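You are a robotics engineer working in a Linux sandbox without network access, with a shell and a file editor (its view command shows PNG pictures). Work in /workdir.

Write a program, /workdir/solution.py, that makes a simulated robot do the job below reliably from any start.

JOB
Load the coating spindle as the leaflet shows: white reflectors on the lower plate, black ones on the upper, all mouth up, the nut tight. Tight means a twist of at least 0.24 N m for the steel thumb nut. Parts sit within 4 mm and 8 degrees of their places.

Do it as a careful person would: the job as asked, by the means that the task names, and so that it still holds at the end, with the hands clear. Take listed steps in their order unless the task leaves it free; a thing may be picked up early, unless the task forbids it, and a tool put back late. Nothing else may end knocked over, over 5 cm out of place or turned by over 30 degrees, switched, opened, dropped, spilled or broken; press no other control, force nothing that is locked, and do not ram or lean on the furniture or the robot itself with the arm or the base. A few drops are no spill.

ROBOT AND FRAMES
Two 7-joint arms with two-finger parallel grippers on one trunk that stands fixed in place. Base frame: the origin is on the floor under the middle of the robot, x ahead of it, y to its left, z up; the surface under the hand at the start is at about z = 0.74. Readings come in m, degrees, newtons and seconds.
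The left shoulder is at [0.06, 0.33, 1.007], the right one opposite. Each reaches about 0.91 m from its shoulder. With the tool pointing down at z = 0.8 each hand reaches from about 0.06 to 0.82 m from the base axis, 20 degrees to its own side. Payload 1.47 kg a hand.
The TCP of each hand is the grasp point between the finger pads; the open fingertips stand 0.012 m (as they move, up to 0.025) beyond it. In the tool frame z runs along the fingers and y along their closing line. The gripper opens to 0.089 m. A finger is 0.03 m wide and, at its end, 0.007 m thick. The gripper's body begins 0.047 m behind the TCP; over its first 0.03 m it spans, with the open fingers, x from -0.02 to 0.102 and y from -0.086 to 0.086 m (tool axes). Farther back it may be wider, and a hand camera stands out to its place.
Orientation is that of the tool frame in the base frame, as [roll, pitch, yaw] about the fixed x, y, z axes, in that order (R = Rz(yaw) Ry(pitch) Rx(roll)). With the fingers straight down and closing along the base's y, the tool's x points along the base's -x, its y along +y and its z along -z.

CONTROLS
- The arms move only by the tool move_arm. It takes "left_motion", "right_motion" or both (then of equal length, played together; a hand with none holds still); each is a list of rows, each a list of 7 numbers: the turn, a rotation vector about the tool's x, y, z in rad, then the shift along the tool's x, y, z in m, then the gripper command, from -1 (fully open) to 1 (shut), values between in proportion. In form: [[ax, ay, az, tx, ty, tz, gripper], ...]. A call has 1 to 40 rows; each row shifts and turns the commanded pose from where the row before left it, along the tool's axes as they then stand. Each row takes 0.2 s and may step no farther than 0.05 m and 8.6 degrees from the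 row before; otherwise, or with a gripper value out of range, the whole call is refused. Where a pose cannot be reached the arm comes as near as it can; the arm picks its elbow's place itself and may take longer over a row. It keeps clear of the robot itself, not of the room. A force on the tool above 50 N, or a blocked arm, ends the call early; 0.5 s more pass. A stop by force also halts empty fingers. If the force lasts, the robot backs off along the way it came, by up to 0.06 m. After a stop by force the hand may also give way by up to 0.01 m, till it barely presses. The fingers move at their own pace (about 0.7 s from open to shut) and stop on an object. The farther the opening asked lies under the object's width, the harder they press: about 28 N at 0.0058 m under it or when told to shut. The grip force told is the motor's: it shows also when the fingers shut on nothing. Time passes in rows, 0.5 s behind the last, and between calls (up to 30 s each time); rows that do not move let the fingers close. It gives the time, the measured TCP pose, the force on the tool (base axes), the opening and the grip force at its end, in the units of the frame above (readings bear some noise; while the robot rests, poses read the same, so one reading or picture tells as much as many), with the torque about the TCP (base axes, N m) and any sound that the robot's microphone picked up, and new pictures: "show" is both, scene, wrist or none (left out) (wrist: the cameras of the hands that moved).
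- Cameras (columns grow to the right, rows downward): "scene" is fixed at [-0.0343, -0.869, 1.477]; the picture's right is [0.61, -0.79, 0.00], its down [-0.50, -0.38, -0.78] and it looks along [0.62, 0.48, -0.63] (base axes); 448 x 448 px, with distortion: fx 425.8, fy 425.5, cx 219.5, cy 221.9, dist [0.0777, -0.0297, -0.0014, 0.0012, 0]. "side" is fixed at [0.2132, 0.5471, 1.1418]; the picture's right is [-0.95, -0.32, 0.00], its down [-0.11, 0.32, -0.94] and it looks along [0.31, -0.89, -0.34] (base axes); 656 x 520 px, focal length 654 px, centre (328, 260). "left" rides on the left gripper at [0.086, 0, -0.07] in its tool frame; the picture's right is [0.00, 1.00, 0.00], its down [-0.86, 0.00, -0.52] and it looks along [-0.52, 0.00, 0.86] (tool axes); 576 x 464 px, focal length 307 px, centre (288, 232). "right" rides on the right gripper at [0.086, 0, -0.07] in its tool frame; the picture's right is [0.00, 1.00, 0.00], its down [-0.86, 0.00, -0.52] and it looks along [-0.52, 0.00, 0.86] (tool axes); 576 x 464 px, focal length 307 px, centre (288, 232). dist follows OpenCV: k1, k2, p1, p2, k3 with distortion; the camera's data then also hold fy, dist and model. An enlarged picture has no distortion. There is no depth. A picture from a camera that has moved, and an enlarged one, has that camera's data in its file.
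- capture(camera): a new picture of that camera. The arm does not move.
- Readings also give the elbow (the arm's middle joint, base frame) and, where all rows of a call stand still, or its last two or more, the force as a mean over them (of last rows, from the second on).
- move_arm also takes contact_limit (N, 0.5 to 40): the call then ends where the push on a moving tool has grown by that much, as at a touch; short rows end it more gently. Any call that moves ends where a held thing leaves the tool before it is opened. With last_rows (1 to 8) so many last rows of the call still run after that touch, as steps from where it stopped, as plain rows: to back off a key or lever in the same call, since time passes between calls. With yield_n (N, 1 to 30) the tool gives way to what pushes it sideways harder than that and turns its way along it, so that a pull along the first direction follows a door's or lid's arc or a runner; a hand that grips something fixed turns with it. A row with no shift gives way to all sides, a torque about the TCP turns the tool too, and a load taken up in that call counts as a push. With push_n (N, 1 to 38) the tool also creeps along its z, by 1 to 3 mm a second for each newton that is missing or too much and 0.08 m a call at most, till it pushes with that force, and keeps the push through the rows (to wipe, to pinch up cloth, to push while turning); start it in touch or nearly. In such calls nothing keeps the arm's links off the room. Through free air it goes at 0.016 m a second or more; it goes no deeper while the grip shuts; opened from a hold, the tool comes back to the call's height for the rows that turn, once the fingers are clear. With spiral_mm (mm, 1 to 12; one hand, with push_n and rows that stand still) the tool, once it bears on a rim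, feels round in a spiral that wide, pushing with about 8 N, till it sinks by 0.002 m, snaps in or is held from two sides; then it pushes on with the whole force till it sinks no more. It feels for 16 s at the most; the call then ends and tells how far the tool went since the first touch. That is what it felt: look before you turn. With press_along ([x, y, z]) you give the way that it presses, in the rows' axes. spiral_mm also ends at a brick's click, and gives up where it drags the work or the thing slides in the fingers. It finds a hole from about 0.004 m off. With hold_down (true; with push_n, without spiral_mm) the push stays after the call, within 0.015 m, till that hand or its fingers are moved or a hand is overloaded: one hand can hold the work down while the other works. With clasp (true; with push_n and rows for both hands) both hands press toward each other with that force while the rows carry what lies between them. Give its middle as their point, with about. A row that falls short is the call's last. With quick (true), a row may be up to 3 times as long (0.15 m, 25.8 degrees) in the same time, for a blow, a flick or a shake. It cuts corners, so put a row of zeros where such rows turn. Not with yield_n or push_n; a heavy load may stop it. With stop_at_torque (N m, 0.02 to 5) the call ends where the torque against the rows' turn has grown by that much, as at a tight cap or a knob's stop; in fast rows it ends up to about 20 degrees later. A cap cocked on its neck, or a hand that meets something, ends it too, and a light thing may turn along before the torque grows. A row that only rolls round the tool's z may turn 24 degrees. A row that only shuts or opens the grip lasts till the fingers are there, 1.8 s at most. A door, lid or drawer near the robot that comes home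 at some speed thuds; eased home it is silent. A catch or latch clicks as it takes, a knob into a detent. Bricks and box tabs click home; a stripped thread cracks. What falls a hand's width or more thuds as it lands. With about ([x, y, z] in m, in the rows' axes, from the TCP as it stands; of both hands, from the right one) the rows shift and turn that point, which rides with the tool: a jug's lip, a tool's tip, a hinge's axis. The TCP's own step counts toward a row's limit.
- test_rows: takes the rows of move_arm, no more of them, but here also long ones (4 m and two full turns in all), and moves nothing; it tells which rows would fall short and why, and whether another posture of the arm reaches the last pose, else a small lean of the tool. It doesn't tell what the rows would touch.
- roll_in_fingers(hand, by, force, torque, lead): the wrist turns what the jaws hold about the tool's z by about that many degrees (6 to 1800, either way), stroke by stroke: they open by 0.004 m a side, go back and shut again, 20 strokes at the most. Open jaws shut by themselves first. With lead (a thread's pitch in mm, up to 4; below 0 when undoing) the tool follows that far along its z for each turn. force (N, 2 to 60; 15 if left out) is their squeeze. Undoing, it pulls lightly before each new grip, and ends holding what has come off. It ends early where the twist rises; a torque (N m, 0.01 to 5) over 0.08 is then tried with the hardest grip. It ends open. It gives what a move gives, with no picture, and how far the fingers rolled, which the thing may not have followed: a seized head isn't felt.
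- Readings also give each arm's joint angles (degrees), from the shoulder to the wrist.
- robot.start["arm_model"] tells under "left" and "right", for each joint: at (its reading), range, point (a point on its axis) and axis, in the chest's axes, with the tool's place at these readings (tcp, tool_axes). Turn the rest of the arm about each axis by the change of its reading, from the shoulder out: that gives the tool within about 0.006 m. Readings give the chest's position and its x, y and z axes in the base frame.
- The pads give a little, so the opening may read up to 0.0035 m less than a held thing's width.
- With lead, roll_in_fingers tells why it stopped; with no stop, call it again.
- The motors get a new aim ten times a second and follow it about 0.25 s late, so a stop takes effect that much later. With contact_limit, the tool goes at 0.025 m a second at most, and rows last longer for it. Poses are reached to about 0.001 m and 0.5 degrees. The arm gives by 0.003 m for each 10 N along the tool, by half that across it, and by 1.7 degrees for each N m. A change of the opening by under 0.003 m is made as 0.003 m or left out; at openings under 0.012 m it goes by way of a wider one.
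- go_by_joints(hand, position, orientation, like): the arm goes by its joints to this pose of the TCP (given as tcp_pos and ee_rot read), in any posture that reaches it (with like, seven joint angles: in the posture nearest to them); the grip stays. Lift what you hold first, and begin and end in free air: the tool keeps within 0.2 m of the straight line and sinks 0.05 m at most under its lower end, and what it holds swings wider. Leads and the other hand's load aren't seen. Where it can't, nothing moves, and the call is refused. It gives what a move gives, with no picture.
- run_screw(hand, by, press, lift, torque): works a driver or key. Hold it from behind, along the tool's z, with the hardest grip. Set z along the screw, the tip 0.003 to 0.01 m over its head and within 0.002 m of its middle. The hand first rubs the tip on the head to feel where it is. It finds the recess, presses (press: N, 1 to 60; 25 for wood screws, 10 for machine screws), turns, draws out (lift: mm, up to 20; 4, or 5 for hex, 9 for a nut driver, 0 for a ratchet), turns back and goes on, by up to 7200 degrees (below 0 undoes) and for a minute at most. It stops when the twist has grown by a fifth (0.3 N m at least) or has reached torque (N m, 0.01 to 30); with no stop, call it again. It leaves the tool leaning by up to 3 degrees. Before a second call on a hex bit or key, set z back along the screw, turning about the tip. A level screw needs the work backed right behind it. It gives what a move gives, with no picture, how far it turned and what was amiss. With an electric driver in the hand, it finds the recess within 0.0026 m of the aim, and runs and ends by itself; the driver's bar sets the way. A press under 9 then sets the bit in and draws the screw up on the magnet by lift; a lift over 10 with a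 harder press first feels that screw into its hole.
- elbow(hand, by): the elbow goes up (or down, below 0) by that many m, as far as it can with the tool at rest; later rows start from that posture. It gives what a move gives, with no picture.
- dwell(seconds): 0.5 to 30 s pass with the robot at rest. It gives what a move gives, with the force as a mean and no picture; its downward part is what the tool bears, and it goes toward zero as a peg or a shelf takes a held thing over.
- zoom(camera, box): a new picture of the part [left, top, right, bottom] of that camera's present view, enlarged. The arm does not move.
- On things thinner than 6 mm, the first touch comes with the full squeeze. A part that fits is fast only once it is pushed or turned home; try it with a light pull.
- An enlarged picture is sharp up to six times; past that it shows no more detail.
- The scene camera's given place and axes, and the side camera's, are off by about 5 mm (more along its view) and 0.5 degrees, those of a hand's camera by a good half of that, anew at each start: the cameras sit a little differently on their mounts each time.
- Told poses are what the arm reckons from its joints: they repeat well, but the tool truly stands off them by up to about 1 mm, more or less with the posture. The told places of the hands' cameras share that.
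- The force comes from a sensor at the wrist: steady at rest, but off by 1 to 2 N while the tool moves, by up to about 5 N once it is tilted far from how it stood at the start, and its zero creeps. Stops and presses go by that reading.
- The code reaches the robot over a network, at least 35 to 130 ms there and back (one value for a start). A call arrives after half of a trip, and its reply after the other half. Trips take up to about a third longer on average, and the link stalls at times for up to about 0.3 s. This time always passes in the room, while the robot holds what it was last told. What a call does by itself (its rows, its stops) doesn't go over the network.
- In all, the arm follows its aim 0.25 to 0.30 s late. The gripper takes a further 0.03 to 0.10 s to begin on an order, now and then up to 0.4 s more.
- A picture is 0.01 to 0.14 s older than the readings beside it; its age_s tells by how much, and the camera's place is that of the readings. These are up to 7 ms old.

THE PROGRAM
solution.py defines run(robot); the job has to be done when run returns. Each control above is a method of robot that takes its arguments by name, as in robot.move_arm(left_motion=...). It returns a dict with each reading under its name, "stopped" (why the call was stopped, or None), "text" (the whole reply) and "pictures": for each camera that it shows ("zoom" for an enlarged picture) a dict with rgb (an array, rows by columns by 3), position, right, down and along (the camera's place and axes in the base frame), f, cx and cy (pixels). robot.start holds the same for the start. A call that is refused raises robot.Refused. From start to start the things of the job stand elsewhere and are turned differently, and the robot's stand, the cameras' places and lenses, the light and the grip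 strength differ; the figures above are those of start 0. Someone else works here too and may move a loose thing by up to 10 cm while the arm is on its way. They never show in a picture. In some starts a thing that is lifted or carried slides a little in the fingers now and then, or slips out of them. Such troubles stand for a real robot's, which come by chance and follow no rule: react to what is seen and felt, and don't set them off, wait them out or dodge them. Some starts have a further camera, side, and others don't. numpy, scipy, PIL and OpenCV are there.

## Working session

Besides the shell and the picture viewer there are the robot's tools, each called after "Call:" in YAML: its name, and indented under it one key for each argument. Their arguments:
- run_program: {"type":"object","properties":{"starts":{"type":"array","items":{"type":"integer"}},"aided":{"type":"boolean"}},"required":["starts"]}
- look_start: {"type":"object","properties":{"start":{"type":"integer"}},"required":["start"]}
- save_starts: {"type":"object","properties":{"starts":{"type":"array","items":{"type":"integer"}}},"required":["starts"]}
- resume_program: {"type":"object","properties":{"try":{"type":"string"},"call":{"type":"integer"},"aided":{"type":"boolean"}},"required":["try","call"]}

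Start 0 reads:
t: 0.0
left_tcp_pos: [0.4629, 0.0152, 1.0905]
left_ee_rot: [-180.0, 0.0, -179.9]
left_ft_force: [0.0, 0.0, 0.0]
left_moment: [0.0, 0.0, 0.0]
left_width: 0.0887
left_grip_force: 0.1
left_joint angles: [26.5, 7.0, 12.6, 88.5, -1.5, 84.7, -140.8]
left_elbow: [0.132, 0.2811, 1.2919]
right_tcp_pos: [0.3774, -0.378, 1.0809]
right_ee_rot: [179.9, 0.1, -179.9]
right_ft_force: [0.0, 0.0, 0.0]
right_moment: [0.0, 0.0, 0.0]
right_width: 0.0887
right_grip_force: 0.1
right_joint angles: [-57.5, -39.4, 33.4, 125.6, 20.6, 88.9, 149.0]
right_elbow: [0.003, -0.186, 1.2612]
chest position: [0.0001, -0.0, 1.0069]
chest axes: [[1.0, 0.0004, 0.0], [-0.0004, 1.0, 0.0], [0.0, 0.0, 1.0]]
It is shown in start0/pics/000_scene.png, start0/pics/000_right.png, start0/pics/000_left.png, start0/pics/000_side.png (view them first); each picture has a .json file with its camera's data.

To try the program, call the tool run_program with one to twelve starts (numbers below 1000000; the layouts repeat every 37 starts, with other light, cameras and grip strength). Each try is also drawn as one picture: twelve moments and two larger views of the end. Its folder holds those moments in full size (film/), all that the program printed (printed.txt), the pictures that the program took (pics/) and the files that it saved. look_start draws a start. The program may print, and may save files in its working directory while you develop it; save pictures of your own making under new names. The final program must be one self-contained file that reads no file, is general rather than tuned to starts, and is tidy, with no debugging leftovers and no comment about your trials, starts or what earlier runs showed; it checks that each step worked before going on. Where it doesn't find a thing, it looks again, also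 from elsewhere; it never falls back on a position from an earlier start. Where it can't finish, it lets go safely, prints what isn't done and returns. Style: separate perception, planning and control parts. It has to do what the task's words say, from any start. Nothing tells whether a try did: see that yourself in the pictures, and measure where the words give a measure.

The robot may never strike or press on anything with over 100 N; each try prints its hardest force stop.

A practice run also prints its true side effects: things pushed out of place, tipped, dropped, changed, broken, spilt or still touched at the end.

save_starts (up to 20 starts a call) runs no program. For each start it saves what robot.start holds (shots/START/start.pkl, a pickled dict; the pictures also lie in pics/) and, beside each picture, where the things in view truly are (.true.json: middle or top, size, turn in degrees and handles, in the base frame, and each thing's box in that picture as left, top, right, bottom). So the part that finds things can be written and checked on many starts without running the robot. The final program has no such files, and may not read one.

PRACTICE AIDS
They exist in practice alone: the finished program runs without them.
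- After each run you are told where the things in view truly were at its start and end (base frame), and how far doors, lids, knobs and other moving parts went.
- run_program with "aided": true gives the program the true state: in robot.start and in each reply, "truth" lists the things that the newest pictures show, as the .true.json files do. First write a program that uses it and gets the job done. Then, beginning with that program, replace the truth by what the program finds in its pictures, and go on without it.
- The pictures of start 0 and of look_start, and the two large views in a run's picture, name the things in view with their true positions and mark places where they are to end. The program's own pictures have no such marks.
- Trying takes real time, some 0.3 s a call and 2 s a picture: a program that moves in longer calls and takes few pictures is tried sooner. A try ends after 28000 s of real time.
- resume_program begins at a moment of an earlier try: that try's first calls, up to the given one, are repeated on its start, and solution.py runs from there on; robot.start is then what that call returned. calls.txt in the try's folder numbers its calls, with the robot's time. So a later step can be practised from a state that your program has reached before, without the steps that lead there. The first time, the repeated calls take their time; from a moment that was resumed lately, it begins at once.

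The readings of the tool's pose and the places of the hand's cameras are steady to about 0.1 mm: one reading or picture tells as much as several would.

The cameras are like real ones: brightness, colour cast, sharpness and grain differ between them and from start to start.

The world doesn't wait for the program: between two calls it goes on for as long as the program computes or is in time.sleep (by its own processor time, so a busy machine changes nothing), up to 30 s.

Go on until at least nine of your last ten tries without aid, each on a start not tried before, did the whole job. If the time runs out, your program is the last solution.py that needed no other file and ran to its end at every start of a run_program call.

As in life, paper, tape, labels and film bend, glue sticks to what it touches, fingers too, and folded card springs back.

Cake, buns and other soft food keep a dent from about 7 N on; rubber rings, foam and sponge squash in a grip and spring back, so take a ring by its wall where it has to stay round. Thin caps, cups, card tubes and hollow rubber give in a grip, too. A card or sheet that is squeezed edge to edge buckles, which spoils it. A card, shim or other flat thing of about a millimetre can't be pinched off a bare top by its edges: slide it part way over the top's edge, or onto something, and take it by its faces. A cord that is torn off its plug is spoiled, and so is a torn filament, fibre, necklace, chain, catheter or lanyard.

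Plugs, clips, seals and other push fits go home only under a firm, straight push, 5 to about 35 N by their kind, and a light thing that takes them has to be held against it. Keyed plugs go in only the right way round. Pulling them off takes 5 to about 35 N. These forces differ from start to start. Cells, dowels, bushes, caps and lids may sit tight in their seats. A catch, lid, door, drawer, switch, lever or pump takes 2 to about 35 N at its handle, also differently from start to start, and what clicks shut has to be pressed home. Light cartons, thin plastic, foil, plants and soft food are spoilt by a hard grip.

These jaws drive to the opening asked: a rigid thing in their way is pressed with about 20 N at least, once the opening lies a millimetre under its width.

```bash
cd /workdir; ls -laR . | head -50; cat start0/pics/*.json; nproc; free -g
```

```text
.:
total 16
drwxr-xr-x  4 agent agent 4096 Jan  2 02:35 .
drwxr-xr-x 22 root  root  4096 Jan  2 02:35 ..
drwxr-xr-x  2 agent agent 4096 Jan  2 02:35 pics
drwxr-xr-x  3 agent agent 4096 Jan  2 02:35 start0

./pics:
total 8
drwxr-xr-x 2 agent agent 4096 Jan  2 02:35 .
drwxr-xr-x 4 agent agent 4096 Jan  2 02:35 ..

./start0:
total 12
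drwxr-xr-x 3 agent agent 4096 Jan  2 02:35 .
drwxr-xr-x 4 agent agent 4096 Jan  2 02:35 ..
drwxr-xr-x 2 agent agent 4096 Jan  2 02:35 pics

./start0/pics:
total 1412
drwxr-xr-x 2 agent agent   4096 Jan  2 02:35 .
drwxr-xr-x 3 agent agent   4096 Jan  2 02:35 ..
-rw-r--r-- 1 agent agent    192 Jan  1  1970 000_left.json
-rw-r--r-- 1 agent agent 348194 Jan  1  1970 000_left.png
-rw-r--r-- 1 agent agent    196 Jan  1  1970 000_right.json
-rw-r--r-- 1 agent agent 333890 Jan  1  1970 000_right.png
-rw-r--r-- 1 agent agent    274 Jan  1  1970 000_scene.json
-rw-r--r-- 1 agent agent 306844 Jan  1  1970 000_scene.png
-rw-r--r-- 1 agent agent    196 Jan  1  1970 000_side.json
-rw-r--r-- 1 agent agent 424813 Jan  1  1970 000_side.png
{"position": [0.377, 0.0154, 1.1608], "right": [-0.0008, 1.0, 0.0013], "down": [0.8558, -0.0, 0.5172], "along": [0.5172, 0.0015, -0.8558], "f": 306.7, "cx": 288.0, "cy": 232.0, "age_s": 0.045}{"position": [0.2916, -0.3784, 1.1509], "right": [-0.001, 1.0, 0.0024], "down": [0.8551, -0.0004, 0.5183], "along": [0.5183, 0.0025, -0.8551], "f": 306.7, "cx": 288.0, "cy": 232.0, "age_s": 0.025}{"position": [-0.0343, -0.869, 1.477], "right": [0.6124, -0.7906, 0.0], "down": [-0.4957, -0.384, -0.779], "along": [0.6159, 0.4771, -0.627], "f": 425.8, "cx": 219.5, "cy": 221.9, "fy": 425.5, "dist": [0.0777, -0.0297, -0.0014, 0.0012, 0], "model": "radial", "age_s": 0.037}{"position": [0.2132, 0.5471, 1.1418], "right": [-0.9458, -0.3248, 0.0], "down": [-0.1108, 0.3226, -0.94], "along": [0.3054, -0.889, -0.3411], "f": 653.6, "cx": 328.0, "cy": 260.0, "age_s": 0.024}2
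               total        used        free      shared  buff/cache   available
Mem:               3           0           3           0           0           3
Swap:              0           0           0
```

View /workdir/start0/pics/000_scene.png

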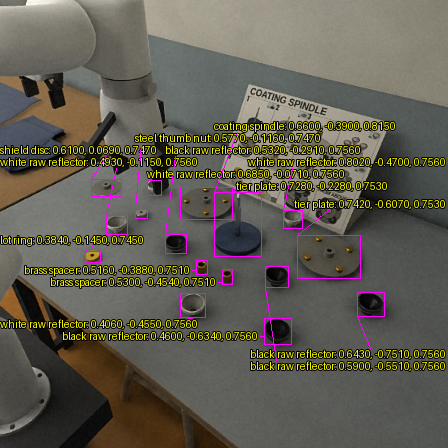

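View /workdir/start0/pics/000_right.png

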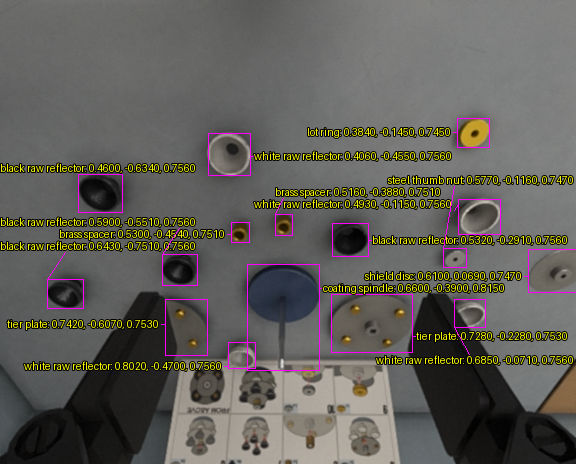

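View /workdir/start0/pics/000_left.png

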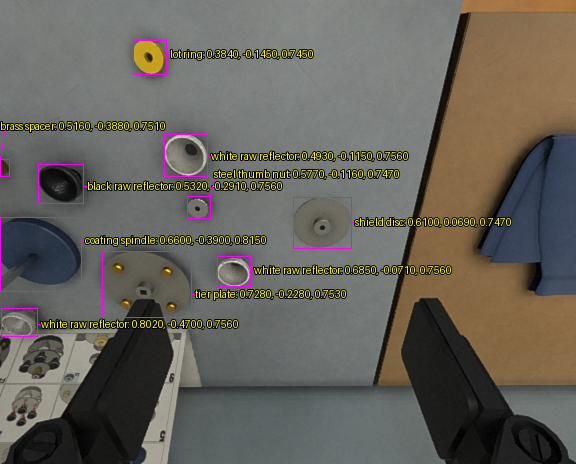

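View /workdir/start0/pics/000_side.png

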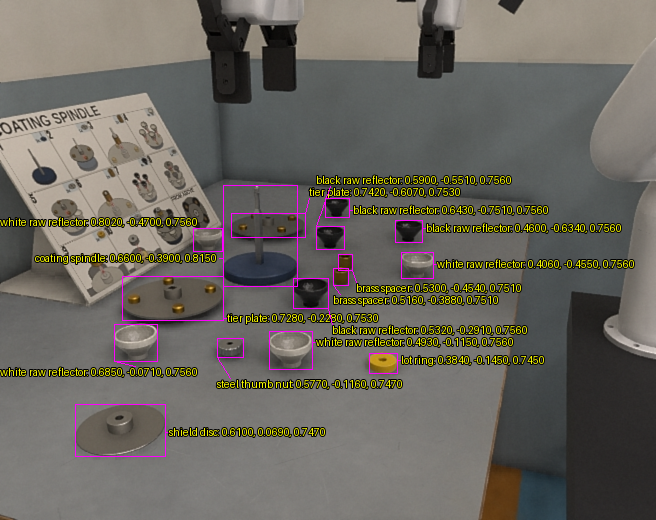

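Call:
save_starts:
  starts: [0,1,2,3,4,5,6,7,8,9,10,11,12,13,14,15,16,17,18,19]

```text
shots/0: start.pkl, pics/000_scene.true.json, pics/000_right.true.json, pics/000_left.true.json, pics/000_side.true.json
shots/1: start.pkl, pics/000_scene.true.json, pics/000_right.true.json, pics/000_left.true.json, pics/000_side.true.json
shots/2: start.pkl, pics/000_scene.true.json, pics/000_right.true.json, pics/000_left.true.json, pics/000_side.true.json
shots/3: start.pkl, pics/000_scene.true.json, pics/000_right.true.json, pics/000_left.true.json, pics/000_side.true.json
shots/4: start.pkl, pics/000_scene.true.json, pics/000_right.true.json, pics/000_left.true.json, pics/000_side.true.json
shots/5: start.pkl, pics/000_scene.true.json, pics/000_right.true.json, pics/000_left.true.json, pics/000_side.true.json
shots/6: start.pkl, pics/000_scene.true.json, pics/000_right.true.json, pics/000_left.true.json, pics/000_side.true.json
shots/7: start.pkl, pics/000_scene.true.json, pics/000_right.true.json, pics/000_left.true.json, pics/000_side.true.json
shots/8: start.pkl, pics/000_scene.true.json, pics/000_right.true.json, pics/000_left.true.json, pics/000_side.true.json
shots/9: start.pkl, pics/000_scene.true.json, pics/000_right.true.json, pics/000_left.true.json, pics/000_side.true.json
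shots/10: start.pkl, pics/000_scene.true.json, pics/000_right.true.json, pics/000_left.true.json, pics/000_side.true.json
shots/11: start.pkl, pics/000_scene.true.json, pics/000_right.true.json, pics/000_left.true.json, pics/000_side.true.json
shots/12: start.pkl, pics/000_scene.true.json, pics/000_right.true.json, pics/000_left.true.json, pics/000_side.true.json
shots/13: start.pkl, pics/000_scene.true.json, pics/000_right.true.json, pics/000_left.true.json, pics/000_side.true.json
shots/14: start.pkl, pics/000_scene.true.json, pics/000_right.true.json, pics/000_left.true.json, pics/000_side.true.json
shots/15: start.pkl, pics/000_scene.true.json, pics/000_right.true.json, pics/000_left.true.json, pics/000_side.true.json
shots/16: start.pkl, pics/000_scene.true.json, pics/000_right.true.json, pics/000_left.true.json, pics/000_side.true.json
shots/17: start.pkl, pics/000_scene.true.json, pics/000_right.true.json, pics/000_left.true.json, pics/000_side.true.json
shots/18: start.pkl, pics/000_scene.true.json, pics/000_right.true.json, pics/000_left.true.json, pics/000_side.true.json
shots/19: start.pkl, pics/000_scene.true.json, pics/000_right.true.json, pics/000_left.true.json, pics/000_side.true.json
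```

```bash
cd /workdir; ls -R shots | head -40; cat shots/0/pics/*scene.true.json; python3 -c "
import pickle
d=pickle.load(open('shots/0/start.pkl','rb'))
for k,v in d.items():
    if k!='pictures': print(k, repr(v))
print({k:list(v.keys()) for k,v in d['pictures'].items()})
"; python3 -V; python3 -c "import cv2,scipy,numpy;print(cv2.__version__,scipy.__version__,numpy.__version__)"; pip list 2>/dev/null
```

```text
shots:
0
1
10
11
12
13
14
15
16
17
18
19
2
3
4
5
6
7
8
9

shots/0:
pics
start.pkl

shots/0/pics:
000_left.json
000_left.png
000_left.true.json
000_right.json
000_right.png
000_right.true.json
000_scene.json
000_scene.png
000_scene.true.json
000_side.json
000_side.png
000_side.true.json

{"time_s": 0.0, "things": [{"name": "tier plate", "centre": [0.728, -0.228, 0.753], "size": [0.148, 0.148, 0.027], "yaw": -96.0, "tilt": 0, "foot_top_z": [0.74, 0.767], "box": [180, 187, 232, 219]}, {"name": "brass spacer", "centre": [0.53, -0.454, 0.751], "size": [0.024, 0.024, 0.022], "yaw": -132.0, "tilt": 0, "foot_top_z": [0.74, 0.762], "box": [222, 269, 232, 284]}, {"name": "white raw reflector", "centre": [0.406, -0.455, 0.756], "size": [0.052, 0.052, 0.033], "yaw": -72.0, "tilt": 0, "foot_top_z": [0.74, 0.773], "box": [180, 293, 205, 317]}, {"name": "white raw reflector", "centre": [0.685, -0.071, 0.756], "size": [0.052, 0.052, 0.033], "yaw": -52.0, "tilt": 0, "foot_top_z": [0.74, 0.773], "box": [147, 180, 161, 195]}, {"name": "white raw reflector", "centre": [0.802, -0.47, 0.756], "size": [0.052, 0.052, 0.033], "yaw": -178.0, "tilt": 0, "foot_top_z": [0.74, 0.773], "box": [283, 210, 302, 228]}, {"name": "white raw reflector", "centre": [0.493, -0.115, 0.756], "size": [0.052, 0.052, 0.033], "yaw": 1.0, "tilt": 0, "foot_top_z": [0.74, 0.773], "box": [106, 215, 127, 234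]}, {"name": "tier plate", "centre": [0.742, -0.607, 0.753], "size": [0.148, 0.148, 0.027], "yaw": -82.0, "tilt": 0, "foot_top_z": [0.74, 0.767], "box": [297, 235, 360, 278]}, {"name": "brass spacer", "centre": [0.516, -0.388, 0.751], "size": [0.024, 0.024, 0.022], "yaw": 15.0, "tilt": 0, "foot_top_z": [0.74, 0.762], "box": [196, 260, 207, 274]}, {"name": "black raw reflector", "centre": [0.643, -0.751, 0.756], "size": [0.052, 0.052, 0.033], "yaw": -48.0, "tilt": 0, "foot_top_z": [0.74, 0.773], "box": [357, 292, 384, 316]}, {"name": "black raw reflector", "centre": [0.46, -0.634, 0.756], "size": [0.052, 0.052, 0.033], "yaw": 171.0, "tilt": 0, "foot_top_z": [0.74, 0.773], "box": [264, 318, 291, 344]}, {"name": "black raw reflector", "centre": [0.532, -0.291, 0.756], "size": [0.052, 0.052, 0.033], "yaw": -148.0, "tilt": 0, "foot_top_z": [0.74, 0.773], "box": [165, 234, 186, 253]}, {"name": "black raw reflector", "centre": [0.59, -0.551, 0.756], "size": [0.052, 0.052, 0.033], "yaw": 105.0, "tilt": 0, "foot_top_z": [0.74, 0.773], "box": [265, 266, 288, 287]}, {"name": "shield disc", "centre": [0.61, 0.069, 0.747], "size": [0.09, 0.09, 0.014], "yaw": -148.0, "tilt": 0, "foot_top_z": [0.74, 0.754], "box": [91, 179, 121, 196]}, {"name": "lot ring", "centre": [0.384, -0.145, 0.745], "size": [0.034, 0.034, 0.01], "yaw": 75.0, "tilt": 0, "foot_top_z": [0.74, 0.75], "box": [85, 251, 100, 262]}, {"name": "steel thumb nut", "centre": [0.577, -0.116, 0.747], "size": [0.032, 0.032, 0.014], "yaw": 24.0, "tilt": 0, "foot_top_z": [0.74, 0.754], "box": [135, 209, 147, 218]}, {"name": "coating spindle", "centre": [0.66, -0.39, 0.815], "size": [0.124, 0.124, 0.151], "yaw": -90.0, "tilt": 0, "foot_top_z": [0.74, 0.891], "box": [214, 192, 261, 256]}]}stopped None
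text 't: 0.0\nleft_tcp_pos: [0.4629, 0.0152, 1.0905]\nleft_ee_rot: [-180.0, 0.0, -179.9]\nleft_ft_force: [0.0, 0.0, 0.0]\nleft_moment: [0.0, 0.0, 0.0]\nleft_width: 0.0887\nleft_grip_force: 0.1\nleft_joint angles: [26.5, 7.0, 12.6, 88.5, -1.5, 84.7, -140.8]\nleft_elbow: [0.132, 0.2811, 1.2919]\nright_tcp_pos: [0.3774, -0.378, 1.0809]\nright_ee_rot: [179.9, 0.1, -179.9]\nright_ft_force: [0.0, 0.0, 0.0]\nright_moment: [0.0, 0.0, 0.0]\nright_width: 0.0887\nright_grip_force: 0.1\nright_joint angles: [-57.5, -39.4, 33.4, 125.6, 20.6, 88.9, 149.0]\nright_elbow: [0.003, -0.186, 1.2612]\nchest position: [0.0001, -0.0, 1.0069]\nchest axes: [[1.0, 0.0004, 0.0], [-0.0004, 1.0, 0.0], [0.0, 0.0, 1.0]]'
t 0.0
left_tcp_pos [0.4629, 0.0152, 1.0905]
left_ee_rot [-180.0, 0.0, -179.9]
left_ft_force [0.0, 0.0, 0.0]
left_moment [0.0, 0.0, 0.0]
left_width 0.0887
left_grip_force 0.1
left_joint angles [26.5, 7.0, 12.6, 88.5, -1.5, 84.7, -140.8]
left_elbow [0.132, 0.2811, 1.2919]
right_tcp_pos [0.3774, -0.378, 1.0809]
right_ee_rot [179.9, 0.1, -179.9]
right_ft_force [0.0, 0.0, 0.0]
right_moment [0.0, 0.0, 0.0]
right_width 0.0887
right_grip_force 0.1
right_joint angles [-57.5, -39.4, 33.4, 125.6, 20.6, 88.9, 149.0]
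right_elbow [0.003, -0.186, 1.2612]
chest position [0.0001, -0.0, 1.0069]
chest axes [[1.0, 0.0004, 0.0], [-0.0004, 1.0, 0.0], [0.0, 0.0, 1.0]]
arm_model {'left': {'at': [26.46, 6.96, 12.63, 88.51, -1.55, 84.66, -140.81], 'range': [[-175.0, 175.0], [-116.0, 118.0], [-175.0, 175.0], [-3.0, 181.0], [-175.0, 175.0], [-95.0, 178.0], [-175.0, 175.0]], 'point': [[0.06, 0.33, 0.0], [0.06, 0.33, 0.0], [0.0918, 0.3142, 0.2908], [0.1322, 0.2813, 0.2846], [0.4035, 0.0631, 0.3301], [0.4035, 0.0631, 0.3301], [0.4626, 0.0151, 0.2332]], 'axis': [[0.0, 0.0, -1.0], [0.4455, 0.8953, 0.0], [-0.1084, 0.054, -0.9926], [0.6291, 0.7769, -0.0265], [-0.7723, 0.6285, 0.0924], [0.6313, 0.7756, 0.0004], [-0.0007, 0.0001, 1.0]], 'slides': [False, False, False, False, False, False, False], 'tcp': [0.4627, 0.0151, 0.0834], 'tool_axes': [[-1.0, -0.0009, -0.0007], [-0.0009, 1.0, -0.0001], [0.0007, -0.0001, -1.0]]}, 'right': {'at': [-57.5, -39.43, 33.38, 125.56, 20.57, 88.9, 149.03], 'range': [[-175.0, 175.0], [-116.0, 118.0], [-175.0, 175.0], [-3.0, 181.0], [-175.0, 175.0], [-95.0, 178.0], [-175.0, 175.0]], 'point': [[0.06, -0.33, 0.0], [0.06, -0.33, 0.0], [-0.04, -0.173, 0.2263], [0.0026, -0.1861, 0.2542], [0.3114, -0.3394, 0.3207], [0.3114, -0.3394, 0.3207], [0.3768, -0.3783, 0.2238]], 'axis': [[0.0, 0.0, 1.0], [0.8434, 0.5373, 0.0], [-0.3412, 0.5357, 0.7724], [0.4759, 0.8071, -0.3495], [0.8579, -0.5135, -0.0177], [0.5136, 0.858, 0.0019], [0.0021, 0.0009, -1.0]], 'slides': [False, False, False, False, False, False, False], 'tcp': [0.3772, -0.3782, 0.074], 'tool_axes': [[-1.0, -0.0011, -0.0021], [-0.0011, 1.0, 0.0009], [0.0021, 0.0009, -1.0]]}}
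{'scene': ['position', 'right', 'down', 'along', 'f', 'cx', 'cy', 'fy', 'dist', 'model', 'age_s', 'rgb'], 'right': ['position', 'right', 'down', 'along', 'f', 'cx', 'cy', 'age_s', 'rgb'], 'left': ['position', 'right', 'down', 'along', 'f', 'cx', 'cy', 'age_s', 'rgb'], 'side': ['position', 'right', 'down', 'along', 'f', 'cx', 'cy', 'age_s', 'rgb']}
Python 3.13.15
4.12.0 1.16.1 2.3.5
```

Call:
save_starts:
  starts: [20,21,22,23,24,25,26,27,28,29,30,31,32,33,34,35,36]

```text
shots/20: start.pkl, pics/000_scene.true.json, pics/000_right.true.json, pics/000_left.true.json, pics/000_side.true.json
shots/21: start.pkl, pics/000_scene.true.json, pics/000_right.true.json, pics/000_left.true.json, pics/000_side.true.json
shots/22: start.pkl, pics/000_scene.true.json, pics/000_right.true.json, pics/000_left.true.json, pics/000_side.true.json
shots/23: start.pkl, pics/000_scene.true.json, pics/000_right.true.json, pics/000_left.true.json, pics/000_side.true.json
shots/24: start.pkl, pics/000_scene.true.json, pics/000_right.true.json, pics/000_left.true.json, pics/000_side.true.json
shots/25: start.pkl, pics/000_scene.true.json, pics/000_right.true.json, pics/000_left.true.json, pics/000_side.true.json
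shots/26: start.pkl, pics/000_scene.true.json, pics/000_right.true.json, pics/000_left.true.json, pics/000_side.true.json
shots/27: start.pkl, pics/000_scene.true.json, pics/000_right.true.json, pics/000_left.true.json, pics/000_side.true.json
shots/28: start.pkl, pics/000_scene.true.json, pics/000_right.true.json, pics/000_left.true.json, pics/000_side.true.json
shots/29: start.pkl, pics/000_scene.true.json, pics/000_right.true.json, pics/000_left.true.json, pics/000_side.true.json
shots/30: start.pkl, pics/000_scene.true.json, pics/000_right.true.json, pics/000_left.true.json, pics/000_side.true.json
shots/31: start.pkl, pics/000_scene.true.json, pics/000_right.true.json, pics/000_left.true.json, pics/000_side.true.json
shots/32: start.pkl, pics/000_scene.true.json, pics/000_right.true.json, pics/000_left.true.json, pics/000_side.true.json
shots/33: start.pkl, pics/000_scene.true.json, pics/000_right.true.json, pics/000_left.true.json, pics/000_side.true.json
shots/34: start.pkl, pics/000_scene.true.json, pics/000_right.true.json, pics/000_left.true.json, pics/000_side.true.json
shots/35: start.pkl, pics/000_scene.true.json, pics/000_right.true.json, pics/000_left.true.json, pics/000_side.true.json
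shots/36: start.pkl, pics/000_scene.true.json, pics/000_right.true.json, pics/000_left.true.json, pics/000_side.true.json
```

```bash
cd /workdir; python3 -c "
import json,glob
for s in range(37):
    try:
        T={}
        fs=glob.glob(f'shots/{s}/pics/*.true.json')
        t=json.load(open(f'shots/{s}/pics/000_scene.true.json'))['things']
        import pickle
        d=pickle.load(open(f'shots/{s}/start.pkl','rb'))
        print(s,len(fs),len(t),d['left_tcp_pos'],d['right_tcp_pos'],d['left_ee_rot'],d['right_ee_rot'],d['chest position'])
        print('   ',[(x['name'][:9],x['centre'][:2]) for x in t if 'spindle' in x['name'] or 'plate' in x['name']], set((x['name'][:9],tuple(x['size']),x['tilt'],x['foot_top_z'][0]) for x in t) if s<3 else '')
    except Exception as e: print(s,e)
"
```

```text
0 4 16 [0.4629, 0.0152, 1.0905] [0.3774, -0.378, 1.0809] [-180.0, 0.0, -179.9] [179.9, 0.1, -179.9] [0.0001, -0.0, 1.0069]
    [('tier plat', [0.728, -0.228]), ('tier plat', [0.742, -0.607]), ('coating s', [0.66, -0.39])] {('steel thu', (0.032, 0.032, 0.014), 0, 0.74), ('black raw', (0.052, 0.052, 0.033), 0, 0.74), ('tier plat', (0.148, 0.148, 0.027), 0, 0.74), ('brass spa', (0.024, 0.024, 0.022), 0, 0.74), ('lot ring', (0.034, 0.034, 0.01), 0, 0.74), ('shield di', (0.09, 0.09, 0.014), 0, 0.74), ('coating s', (0.124, 0.124, 0.151), 0, 0.74), ('white raw', (0.052, 0.052, 0.033), 0, 0.74)}
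1 4 16 [0.4962, -0.017, 1.0124] [0.4701, -0.4352, 0.9996] [-180.0, 0.0, -179.9] [-180.0, 0.0, -179.9] [-0.0, -0.0001, 1.007]
    [('tier plat', [0.735, -0.172]), ('tier plat', [0.707, -0.523]), ('coating s', [0.66, -0.34])] {('steel thu', (0.032, 0.032, 0.014), 0, 0.74), ('black raw', (0.052, 0.052, 0.033), 0, 0.74), ('tier plat', (0.148, 0.148, 0.027), 0, 0.74), ('brass spa', (0.024, 0.024, 0.022), 0, 0.74), ('lot ring', (0.034, 0.034, 0.01), 0, 0.74), ('shield di', (0.09, 0.09, 0.014), 0, 0.74), ('coating s', (0.124, 0.124, 0.151), 0, 0.74), ('white raw', (0.052, 0.052, 0.033), 0, 0.74)}
2 4 16 [0.4626, -0.0093, 1.0104] [0.3647, -0.4063, 1.081] [-180.0, 0.0, -179.9] [180.0, 0.0, 180.0] [0.0001, -0.0002, 1.007]
    [('tier plat', [0.674, -0.155]), ('tier plat', [0.678, -0.504]), ('coating s', [0.61, -0.34])] {('steel thu', (0.032, 0.032, 0.014), 0, 0.74), ('black raw', (0.052, 0.052, 0.033), 0, 0.74), ('tier plat', (0.148, 0.148, 0.027), 0, 0.74), ('brass spa', (0.024, 0.024, 0.022), 0, 0.74), ('lot ring', (0.034, 0.034, 0.01), 0, 0.74), ('shield di', (0.09, 0.09, 0.014), 0, 0.74), ('coating s', (0.124, 0.124, 0.151), 0, 0.74), ('white raw', (0.052, 0.052, 0.033), 0, 0.74)}
3 4 15 [0.39, -0.0323, 1.0915] [0.3599, -0.4574, 1.0916] [180.0, 0.0, -180.0] [180.0, 0.0, 180.0] [-0.0, -0.0001, 1.0068]
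    [('tier plat', [0.682, -0.134]), ('tier plat', [0.731, -0.539])] 
4 4 15 [0.4613, -0.0348, 1.0194] [0.1986, -0.706, 1.0834] [180.0, 0.0, -180.0] [180.0, 0.0, -179.9] [-0.0, -0.0003, 1.0069]
    [('tier plat', [0.688, -0.211]), ('tier plat', [0.695, -0.57])] 
5 4 16 [0.3902, 0.033, 1.0502] [0.4201, -0.4838, 1.0677] [180.0, 0.0, -180.0] [180.0, 0.0, -180.0] [-0.0001, 0.0001, 1.007]
    [('tier plat', [0.687, -0.171]), ('tier plat', [0.643, -0.558]), ('coating s', [0.61, -0.34])] 
6 4 16 [0.4617, -0.0319, 1.009] [0.4209, -0.5118, 1.0669] [-180.0, 0.0, 180.0] [-179.9, 0.0, -179.9] [0.0001, -0.0001, 1.0069]
    [('tier plat', [0.701, -0.225]), ('tier plat', [0.637, -0.607]), ('coating s', [0.66, -0.39])] 
7 4 15 [0.4591, -0.0597, 1.0127] [0.3646, -0.5563, 1.0917] [180.0, 0.0, -179.9] [180.0, 0.0, -179.9] [-0.0001, -0.0, 1.0071]
    [('tier plat', [0.745, -0.26]), ('tier plat', [0.71, -0.624])] 
8 4 16 [0.3885, -0.0483, 1.0878] [0.4414, -0.4651, 0.9924] [-180.0, 0.0, -179.9] [-179.9, 0.1, 180.0] [0.0, -0.0001, 1.007]
    [('tier plat', [0.663, -0.221]), ('tier plat', [0.692, -0.582]), ('coating s', [0.61, -0.39])] 
9 4 15 [0.3907, -0.0291, 1.0539] [0.1869, -0.7096, 1.0809] [-180.0, 0.0, -179.9] [-180.0, -0.1, -179.9] [-0.0001, -0.0, 1.007]
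    [('tier plat', [0.695, -0.26]), ('tier plat', [0.654, -0.619])] 
10 4 16 [0.4555, -0.0809, 0.9844] [0.4445, -0.4938, 1.0747] [-180.0, 0.0, 180.0] [-179.7, -0.1, -179.7] [-0.0, -0.0001, 1.0071]
    [('tier plat', [0.677, -0.165]), ('tier plat', [0.69, -0.512]), ('coating s', [0.61, -0.34])] 
11 4 16 [0.4626, -0.0159, 1.0008] [0.3733, -0.5359, 1.0725] [-180.0, 0.0, -180.0] [-180.0, 0.0, 180.0] [-0.0001, 0.0001, 1.0071]
    [('tier plat', [0.649, -0.239]), ('tier plat', [0.689, -0.606]), ('coating s', [0.61, -0.44])] 
12 4 16 [0.463, -0.0024, 1.0681] [0.3879, -0.509, 1.0627] [-180.0, 0.1, -180.0] [-180.0, 0.1, 179.9] [0.0, -0.0, 1.0068]
    [('tier plat', [0.797, -0.035]), ('tier plat', [0.671, -0.581]), ('coating s', [0.61, -0.39])] 
13 4 16 [0.3909, -0.0267, 1.0893] [0.341, -0.5022, 1.0798] [-180.0, 0.0, 180.0] [-180.0, 0.0, -180.0] [0.0001, 0.0, 1.0069]
    [('tier plat', [0.662, -0.233]), ('tier plat', [0.692, -0.573]), ('coating s', [0.61, -0.39])] 
14 4 16 [0.3893, -0.0454, 1.0915] [0.4031, -0.4985, 1.0844] [180.0, 0.0, 180.0] [180.0, 0.0, 180.0] [0.0, -0.0, 1.0069]
    [('tier plat', [0.745, -0.21]), ('tier plat', [0.689, -0.625]), ('coating s', [0.66, -0.39])] 
15 4 16 [0.3904, -0.0307, 1.0774] [0.423, -0.4813, 1.09] [180.0, -0.1, -180.0] [-180.0, 0.0, 180.0] [-0.0002, -0.0002, 1.0071]
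    [('tier plat', [0.695, -0.26]), ('tier plat', [0.687, -0.634]), ('coating s', [0.61, -0.44])] 
16 4 16 [0.4601, -0.0489, 0.9997] [0.3584, -0.5092, 1.0912] [-180.0, 0.0, -180.0] [179.9, -0.1, 179.9] [0.0001, 0.0, 1.0069]
    [('tier plat', [0.743, -0.14]), ('tier plat', [0.704, -0.662]), ('coating s', [0.66, -0.34])] 
17 4 16 [0.4611, -0.041, 1.0203] [0.4209, -0.3781, 1.0208] [180.0, 0.0, 180.0] [180.0, -0.1, 180.0] [-0.0, -0.0, 1.0069]
    [('tier plat', [0.745, -0.16]), ('tier plat', [0.744, -0.555]), ('coating s', [0.66, -0.34])] 
18 4 16 [0.3894, 0.0438, 1.0915] [0.3848, -0.3561, 1.0853] [180.0, 0.0, -180.0] [-180.0, -0.1, 180.0] [0.0, -0.0, 1.0068]
    [('tier plat', [0.707, -0.181]), ('tier plat', [0.745, -0.52]), ('coating s', [0.66, -0.34])] 
19 4 16 [0.4628, -0.0076, 1.0888] [0.385, -0.5124, 1.0859] [-180.0, 0.0, 180.0] [180.0, 0.1, 180.0] [-0.0001, 0.0001, 1.007]
    [('tier plat', [0.695, -0.21]), ('tier plat', [0.692, -0.586]), ('coating s', [0.61, -0.39])] 
20 4 16 [0.3906, -0.025, 1.0918] [0.3747, -0.5328, 1.0101] [180.0, 0.0, 179.9] [-180.0, 0.0, 180.0] [0.0, 0.0001, 1.0069]
    [('tier plat', [0.73, -0.166]), ('tier plat', [0.745, -0.52]), ('coating s', [0.66, -0.34])] 
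21 4 15 [0.4587, -0.0602, 1.0111] [0.2996, -0.4147, 1.043] [-180.0, 0.0, -180.0] [179.9, 0.0, 179.9] [-0.0002, 0.0001, 1.0068]
    [('tier plat', [0.725, -0.203]), ('tier plat', [0.729, -0.583])] 
22 4 16 [0.4623, -0.0191, 0.9895] [0.3724, -0.4306, 1.0914] [-180.0, 0.0, 180.0] [-180.0, 0.0, -180.0] [-0.0001, -0.0001, 1.0068]
    [('tier plat', [0.676, -0.173]), ('tier plat', [0.71, -0.633]), ('coating s', [0.66, -0.34])] 
23 4 16 [0.4944, -0.0169, 0.9879] [0.4407, -0.465, 1.032] [-180.0, 0.0, -180.0] [-179.9, -0.1, -179.9] [0.0001, -0.0002, 1.007]
    [('tier plat', [0.745, -0.16]), ('tier plat', [0.705, -0.662]), ('coating s', [0.66, -0.34])] 
24 4 16 [0.3881, -0.0537, 1.05] [0.3743, -0.4771, 1.0917] [-180.0, 0.0, -180.0] [-180.0, 0.0, -179.9] [-0.0002, -0.0002, 1.0067]
    [('tier plat', [0.695, -0.21]), ('tier plat', [0.688, -0.561]), ('coating s', [0.61, -0.39])] 
25 4 16 [0.4624, -0.0057, 1.076] [0.393, -0.4037, 1.0773] [-180.0, -0.1, 180.0] [-180.0, 0.0, 180.0] [-0.0, 0.0001, 1.007]
    [('tier plat', [0.728, -0.113]), ('tier plat', [0.739, -0.529]), ('coating s', [0.66, -0.34])] 
26 4 16 [0.4925, -0.0847, 0.9896] [0.4113, -0.4798, 1.0923] [-180.0, 0.0, -179.9] [-179.8, 0.0, -179.8] [0.0, 0.0001, 1.0069]
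    [('tier plat', [0.678, -0.247]), ('tier plat', [0.649, -0.628]), ('coating s', [0.61, -0.44])] 
27 4 16 [0.3899, -0.0391, 1.0586] [0.4115, -0.4332, 1.0518] [180.0, 0.0, -179.9] [-180.0, -0.1, -179.9] [-0.0, 0.0, 1.007]
    [('tier plat', [0.695, -0.26]), ('tier plat', [0.695, -0.62]), ('coating s', [0.61, -0.44])] 
28 4 16 [0.3897, -0.0408, 1.0919] [0.3166, -0.4131, 1.0277] [-180.0, 0.0, -180.0] [179.9, 0.1, 180.0] [-0.0001, -0.0001, 1.0068]
    [('tier plat', [0.695, -0.21]), ('tier plat', [0.677, -0.583]), ('coating s', [0.61, -0.39])] 
29 4 16 [0.5212, 0.0095, 1.0339] [0.4049, -0.4968, 1.0381] [179.9, 0.0, -180.0] [180.0, 0.0, 180.0] [-0.0001, 0.0, 1.0072]
    [('tier plat', [0.708, -0.154]), ('tier plat', [0.725, -0.504]), ('coating s', [0.66, -0.34])] 
30 4 16 [0.458, -0.0703, 1.0338] [0.4245, -0.4804, 1.0606] [-179.9, 0.1, 180.0] [180.0, 0.0, 180.0] [-0.0, 0.0001, 1.0068]
    [('tier plat', [0.734, -0.205]), ('tier plat', [0.705, -0.611]), ('coating s', [0.66, -0.39])] 
31 4 16 [0.463, -0.0063, 1.0774] [0.3363, -0.5157, 0.9994] [180.0, 0.0, -179.9] [-179.9, -0.2, -179.9] [-0.0, 0.0001, 1.0068]
    [('tier plat', [0.662, -0.249]), ('tier plat', [0.687, -0.61]), ('coating s', [0.61, -0.44])] 
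32 4 16 [0.4623, -0.0158, 0.9963] [0.4208, -0.4657, 1.0489] [180.0, 0.0, -179.9] [180.0, 0.0, -179.9] [0.0001, -0.0, 1.007]
    [('tier plat', [0.672, 0.059]), ('tier plat', [0.695, -0.52]), ('coating s', [0.61, -0.34])] 
33 4 16 [0.4631, -0.009, 1.0267] [0.3543, -0.5032, 1.0912] [180.0, 0.0, -179.9] [180.0, 0.0, -179.9] [0.0001, -0.0, 1.0069]
    [('tier plat', [0.702, -0.221]), ('tier plat', [0.695, -0.62]), ('coating s', [0.61, -0.44])] 
34 4 15 [0.4627, -0.0052, 1.0207] [0.361, -0.5357, 1.0907] [-180.0, 0.0, 180.0] [179.9, -0.1, -179.8] [-0.0, -0.0001, 1.0068]
    [('tier plat', [0.716, -0.212]), ('tier plat', [0.655, -0.704])] 
35 4 16 [0.4561, -0.08, 1.0183] [0.4253, -0.4796, 1.013] [-179.9, -0.1, -179.8] [180.0, 0.1, -179.9] [-0.0002, 0.0001, 1.0068]
    [('tier plat', [0.705, -0.155]), ('tier plat', [0.745, -0.52]), ('coating s', [0.66, -0.34])] 
36 4 16 [0.4612, -0.0353, 0.9947] [0.4633, -0.4645, 0.9917] [180.0, 0.0, -180.0] [-180.0, 0.0, -180.0] [-0.0001, 0.0001, 1.007]
    [('tier plat', [0.723, -0.134]), ('tier plat', [0.744, -0.562]), ('coating s', [0.66, -0.34])] 
```

```bash
cd /workdir; cat > solution.py <<'EOF'
import numpy as np
from PIL import Image
def run(robot):
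    r = robot.zoom(camera="side", box=[0, 85, 230, 315])
    print(r["text"])
    r = robot.zoom(camera="scene", box=[220, 75, 400, 255])
    print(r["text"])
    print({k:v for k,v in r["pictures"]["zoom"].items() if k!="rgb"}, r["pictures"]["zoom"]["rgb"].shape)
    r = robot.zoom(camera="right", box=[160, 300, 410, 464])
    print({k:v for k,v in r["pictures"]["zoom"].items() if k!="rgb"}, r["pictures"]["zoom"]["rgb"].shape)
    print(r["text"])
    print(dir(robot))
    print(r.keys())
    print(robot.start["truth"])
EOF
python3 -c "
from PIL import Image
ims=[Image.open(f'shots/{s}/pics/000_scene.png') for s in range(12)]
W=Image.new('RGB',(448*4,448*3))
for i,m in enumerate(ims): W.paste(m,(448*(i%4),448*(i//4)))
W.save('m.png')
"
```

```text
(no output)
```

Call:
run_program:
  starts: [0]
  aided: true

```text
start 0: the program ran to its end; ended at 0 s after 3 calls; force stops 0; side effects: none; picture: runs/003_start0/film.png
truly, at the start (base frame, m): tier plate middle [0.728, -0.228, 0.753], turned -96.0 degrees; brass spacer middle [0.53, -0.454, 0.751], turned -132.0 degrees; white raw reflector middle [0.406, -0.455, 0.756], turned -72.0 degrees; white raw reflector middle [0.685, -0.071, 0.756], turned -52.0 degrees; white raw reflector middle [0.802, -0.47, 0.756], turned -178.0 degrees; white raw reflector middle [0.493, -0.115, 0.756], turned 1.0 degrees; tier plate middle [0.742, -0.607, 0.753], turned -82.0 degrees; brass spacer middle [0.516, -0.388, 0.751], turned 15.0 degrees; black raw reflector middle [0.643, -0.751, 0.756], turned -48.0 degrees; black raw reflector middle [0.46, -0.634, 0.756], turned 171.0 degrees; black raw reflector middle [0.532, -0.291, 0.756], turned -148.0 degrees; black raw reflector middle [0.59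, -0.551, 0.756], turned 105.0 degrees; shield disc middle [0.61, 0.069, 0.747], turned -148.0 degrees; lot ring middle [0.384, -0.145, 0.745], turned 75.0 degrees; steel thumb nut middle [0.577, -0.116, 0.747], turned 24.0 degrees; coating spindle middle [0.66, -0.39, 0.815], turned -90.0 degrees
truly, at the end (base frame, m): tier plate middle [0.728, -0.228, 0.753], turned -96.0 degrees; brass spacer middle [0.53, -0.454, 0.751], turned -132.0 degrees; white raw reflector middle [0.406, -0.455, 0.756], turned -72.0 degrees; white raw reflector middle [0.685, -0.071, 0.756], turned -52.0 degrees; white raw reflector middle [0.802, -0.47, 0.756], turned -178.0 degrees; white raw reflector middle [0.493, -0.115, 0.756], turned 1.0 degrees; tier plate middle [0.742, -0.607, 0.753], turned -82.0 degrees; brass spacer middle [0.516, -0.388, 0.751], turned 15.0 degrees; black raw reflector middle [0.643, -0.751, 0.756], turned -48.0 degrees; black raw reflector middle [0.46, -0.634, 0.756], turned 171.0 degrees; black raw reflector middle [0.532, -0.291, 0.756], turned -148.0 degrees; black raw reflector middle [0.59, -0.551, 0.756], turned 105.0 degrees; shield disc middle [0.61, 0.069, 0.747], turned -148.0 degrees; lot ring middle [0.384, -0.145, 0.745], turned 75.0 degrees; steel thumb nut middle [0.577, -0.116, 0.747], turned 24.0 degrees; coating spindle middle [0.66, -0.39, 0.815], turned -90.0 degrees
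weakref__', '_answer', '_n', 'start']
dict_keys(['stopped', 'text', '2.30 times; it has an f, cx and cy of its own', 'truth', 'pictures'])
[{'name': 'tier plate', 'centre': [0.728, -0.228, 0.753], 'size': [0.148, 0.148, 0.027], 'yaw': -96.0, 'tilt': 0, 'foot_top_z': [0.74, 0.767]}, {'name': 'brass spacer', 'centre': [0.53, -0.454, 0.751], 'size': [0.024, 0.024, 0.022], 'yaw': -132.0, 'tilt': 0, 'foot_top_z': [0.74, 0.762]}, {'name': 'white raw reflector', 'centre': [0.406, -0.455, 0.756], 'size': [0.052, 0.052, 0.033], 'yaw': -72.0, 'tilt': 0, 'foot_top_z': [0.74, 0.773]}, {'name': 'white raw reflector', 'centre': [0.685, -0.071, 0.756], 'size': [0.052, 0.052, 0.033], 'yaw': -52.0, 'tilt': 0, 'foot_top_z': [0.74, 0.773]}, {'name': 'white raw reflector', 'centre': [0.802, -0.47, 0.756], 'size': [0.052, 0.052, 0.033], 'yaw': -178.0, 'tilt': 0, 'foot_top_z': [0.74, 0.773]}, {'name': 'white raw reflector', 'centre': [0.493, -0.115, 0.756], 'size': [0.052, 0.052, 0.033], 'yaw': 1.0, 'tilt': 0, 'foot_top_z': [0.74, 0.773]}, {'name': 'tier plate', 'centre': [0.742, -0.607, 0.753], 'size': [0.148, 0.148, 0.027], 'yaw': -82.0, 'tilt': 0, 'foot_top_z': [0.74, 0.767]}, {'name': 'brass spacer', 'centre': [0.516, -0.388, 0.751], 'size': [0.024, 0.024, 0.022], 'yaw': 15.0, 'tilt': 0, 'foot_top_z': [0.74, 0.762]}, {'name': 'black raw reflector', 'centre': [0.643, -0.751, 0.756], 'size': [0.052, 0.052, 0.033], 'yaw': -48.0, 'tilt': 0, 'foot_top_z': [0.74, 0.773]}, {'name': 'black raw reflector', 'centre': [0.46, -0.634, 0.756], 'size': [0.052, 0.052, 0.033], 'yaw': 171.0, 'tilt': 0, 'foot_top_z': [0.74, 0.773]}, {'name': 'black raw reflector', 'centre': [0.532, -0.291, 0.756], 'size': [0.052, 0.052, 0.033], 'yaw': -148.0, 'tilt': 0, 'foot_top_z': [0.74, 0.773]}, {'name': 'black raw reflector',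 'centre': [0.59, -0.551, 0.756], 'size': [0.052, 0.052, 0.033], 'yaw': 105.0, 'tilt': 0, 'foot_top_z': [0.74, 0.773]}, {'name': 'shield disc', 'centre': [0.61, 0.069, 0.747], 'size': [0.09, 0.09, 0.014], 'yaw': -148.0, 'tilt': 0, 'foot_top_z': [0.74, 0.754]}, {'name': 'lot ring', 'centre': [0.384, -0.145, 0.745], 'size': [0.034, 0.034, 0.01], 'yaw': 75.0, 'tilt': 0, 'foot_top_z': [0.74, 0.75]}, {'name': 'steel thumb nut', 'centre': [0.577, -0.116, 0.747], 'size': [0.032, 0.032, 0.014], 'yaw': 24.0, 'tilt': 0, 'foot_top_z': [0.74, 0.754]}, {'name': 'coating spindle', 'centre': [0.66, -0.39, 0.815], 'size': [0.124, 0.124, 0.151], 'yaw': -90.0, 'tilt': 0, 'foot_top_z': [0.74, 0.891]}]
```

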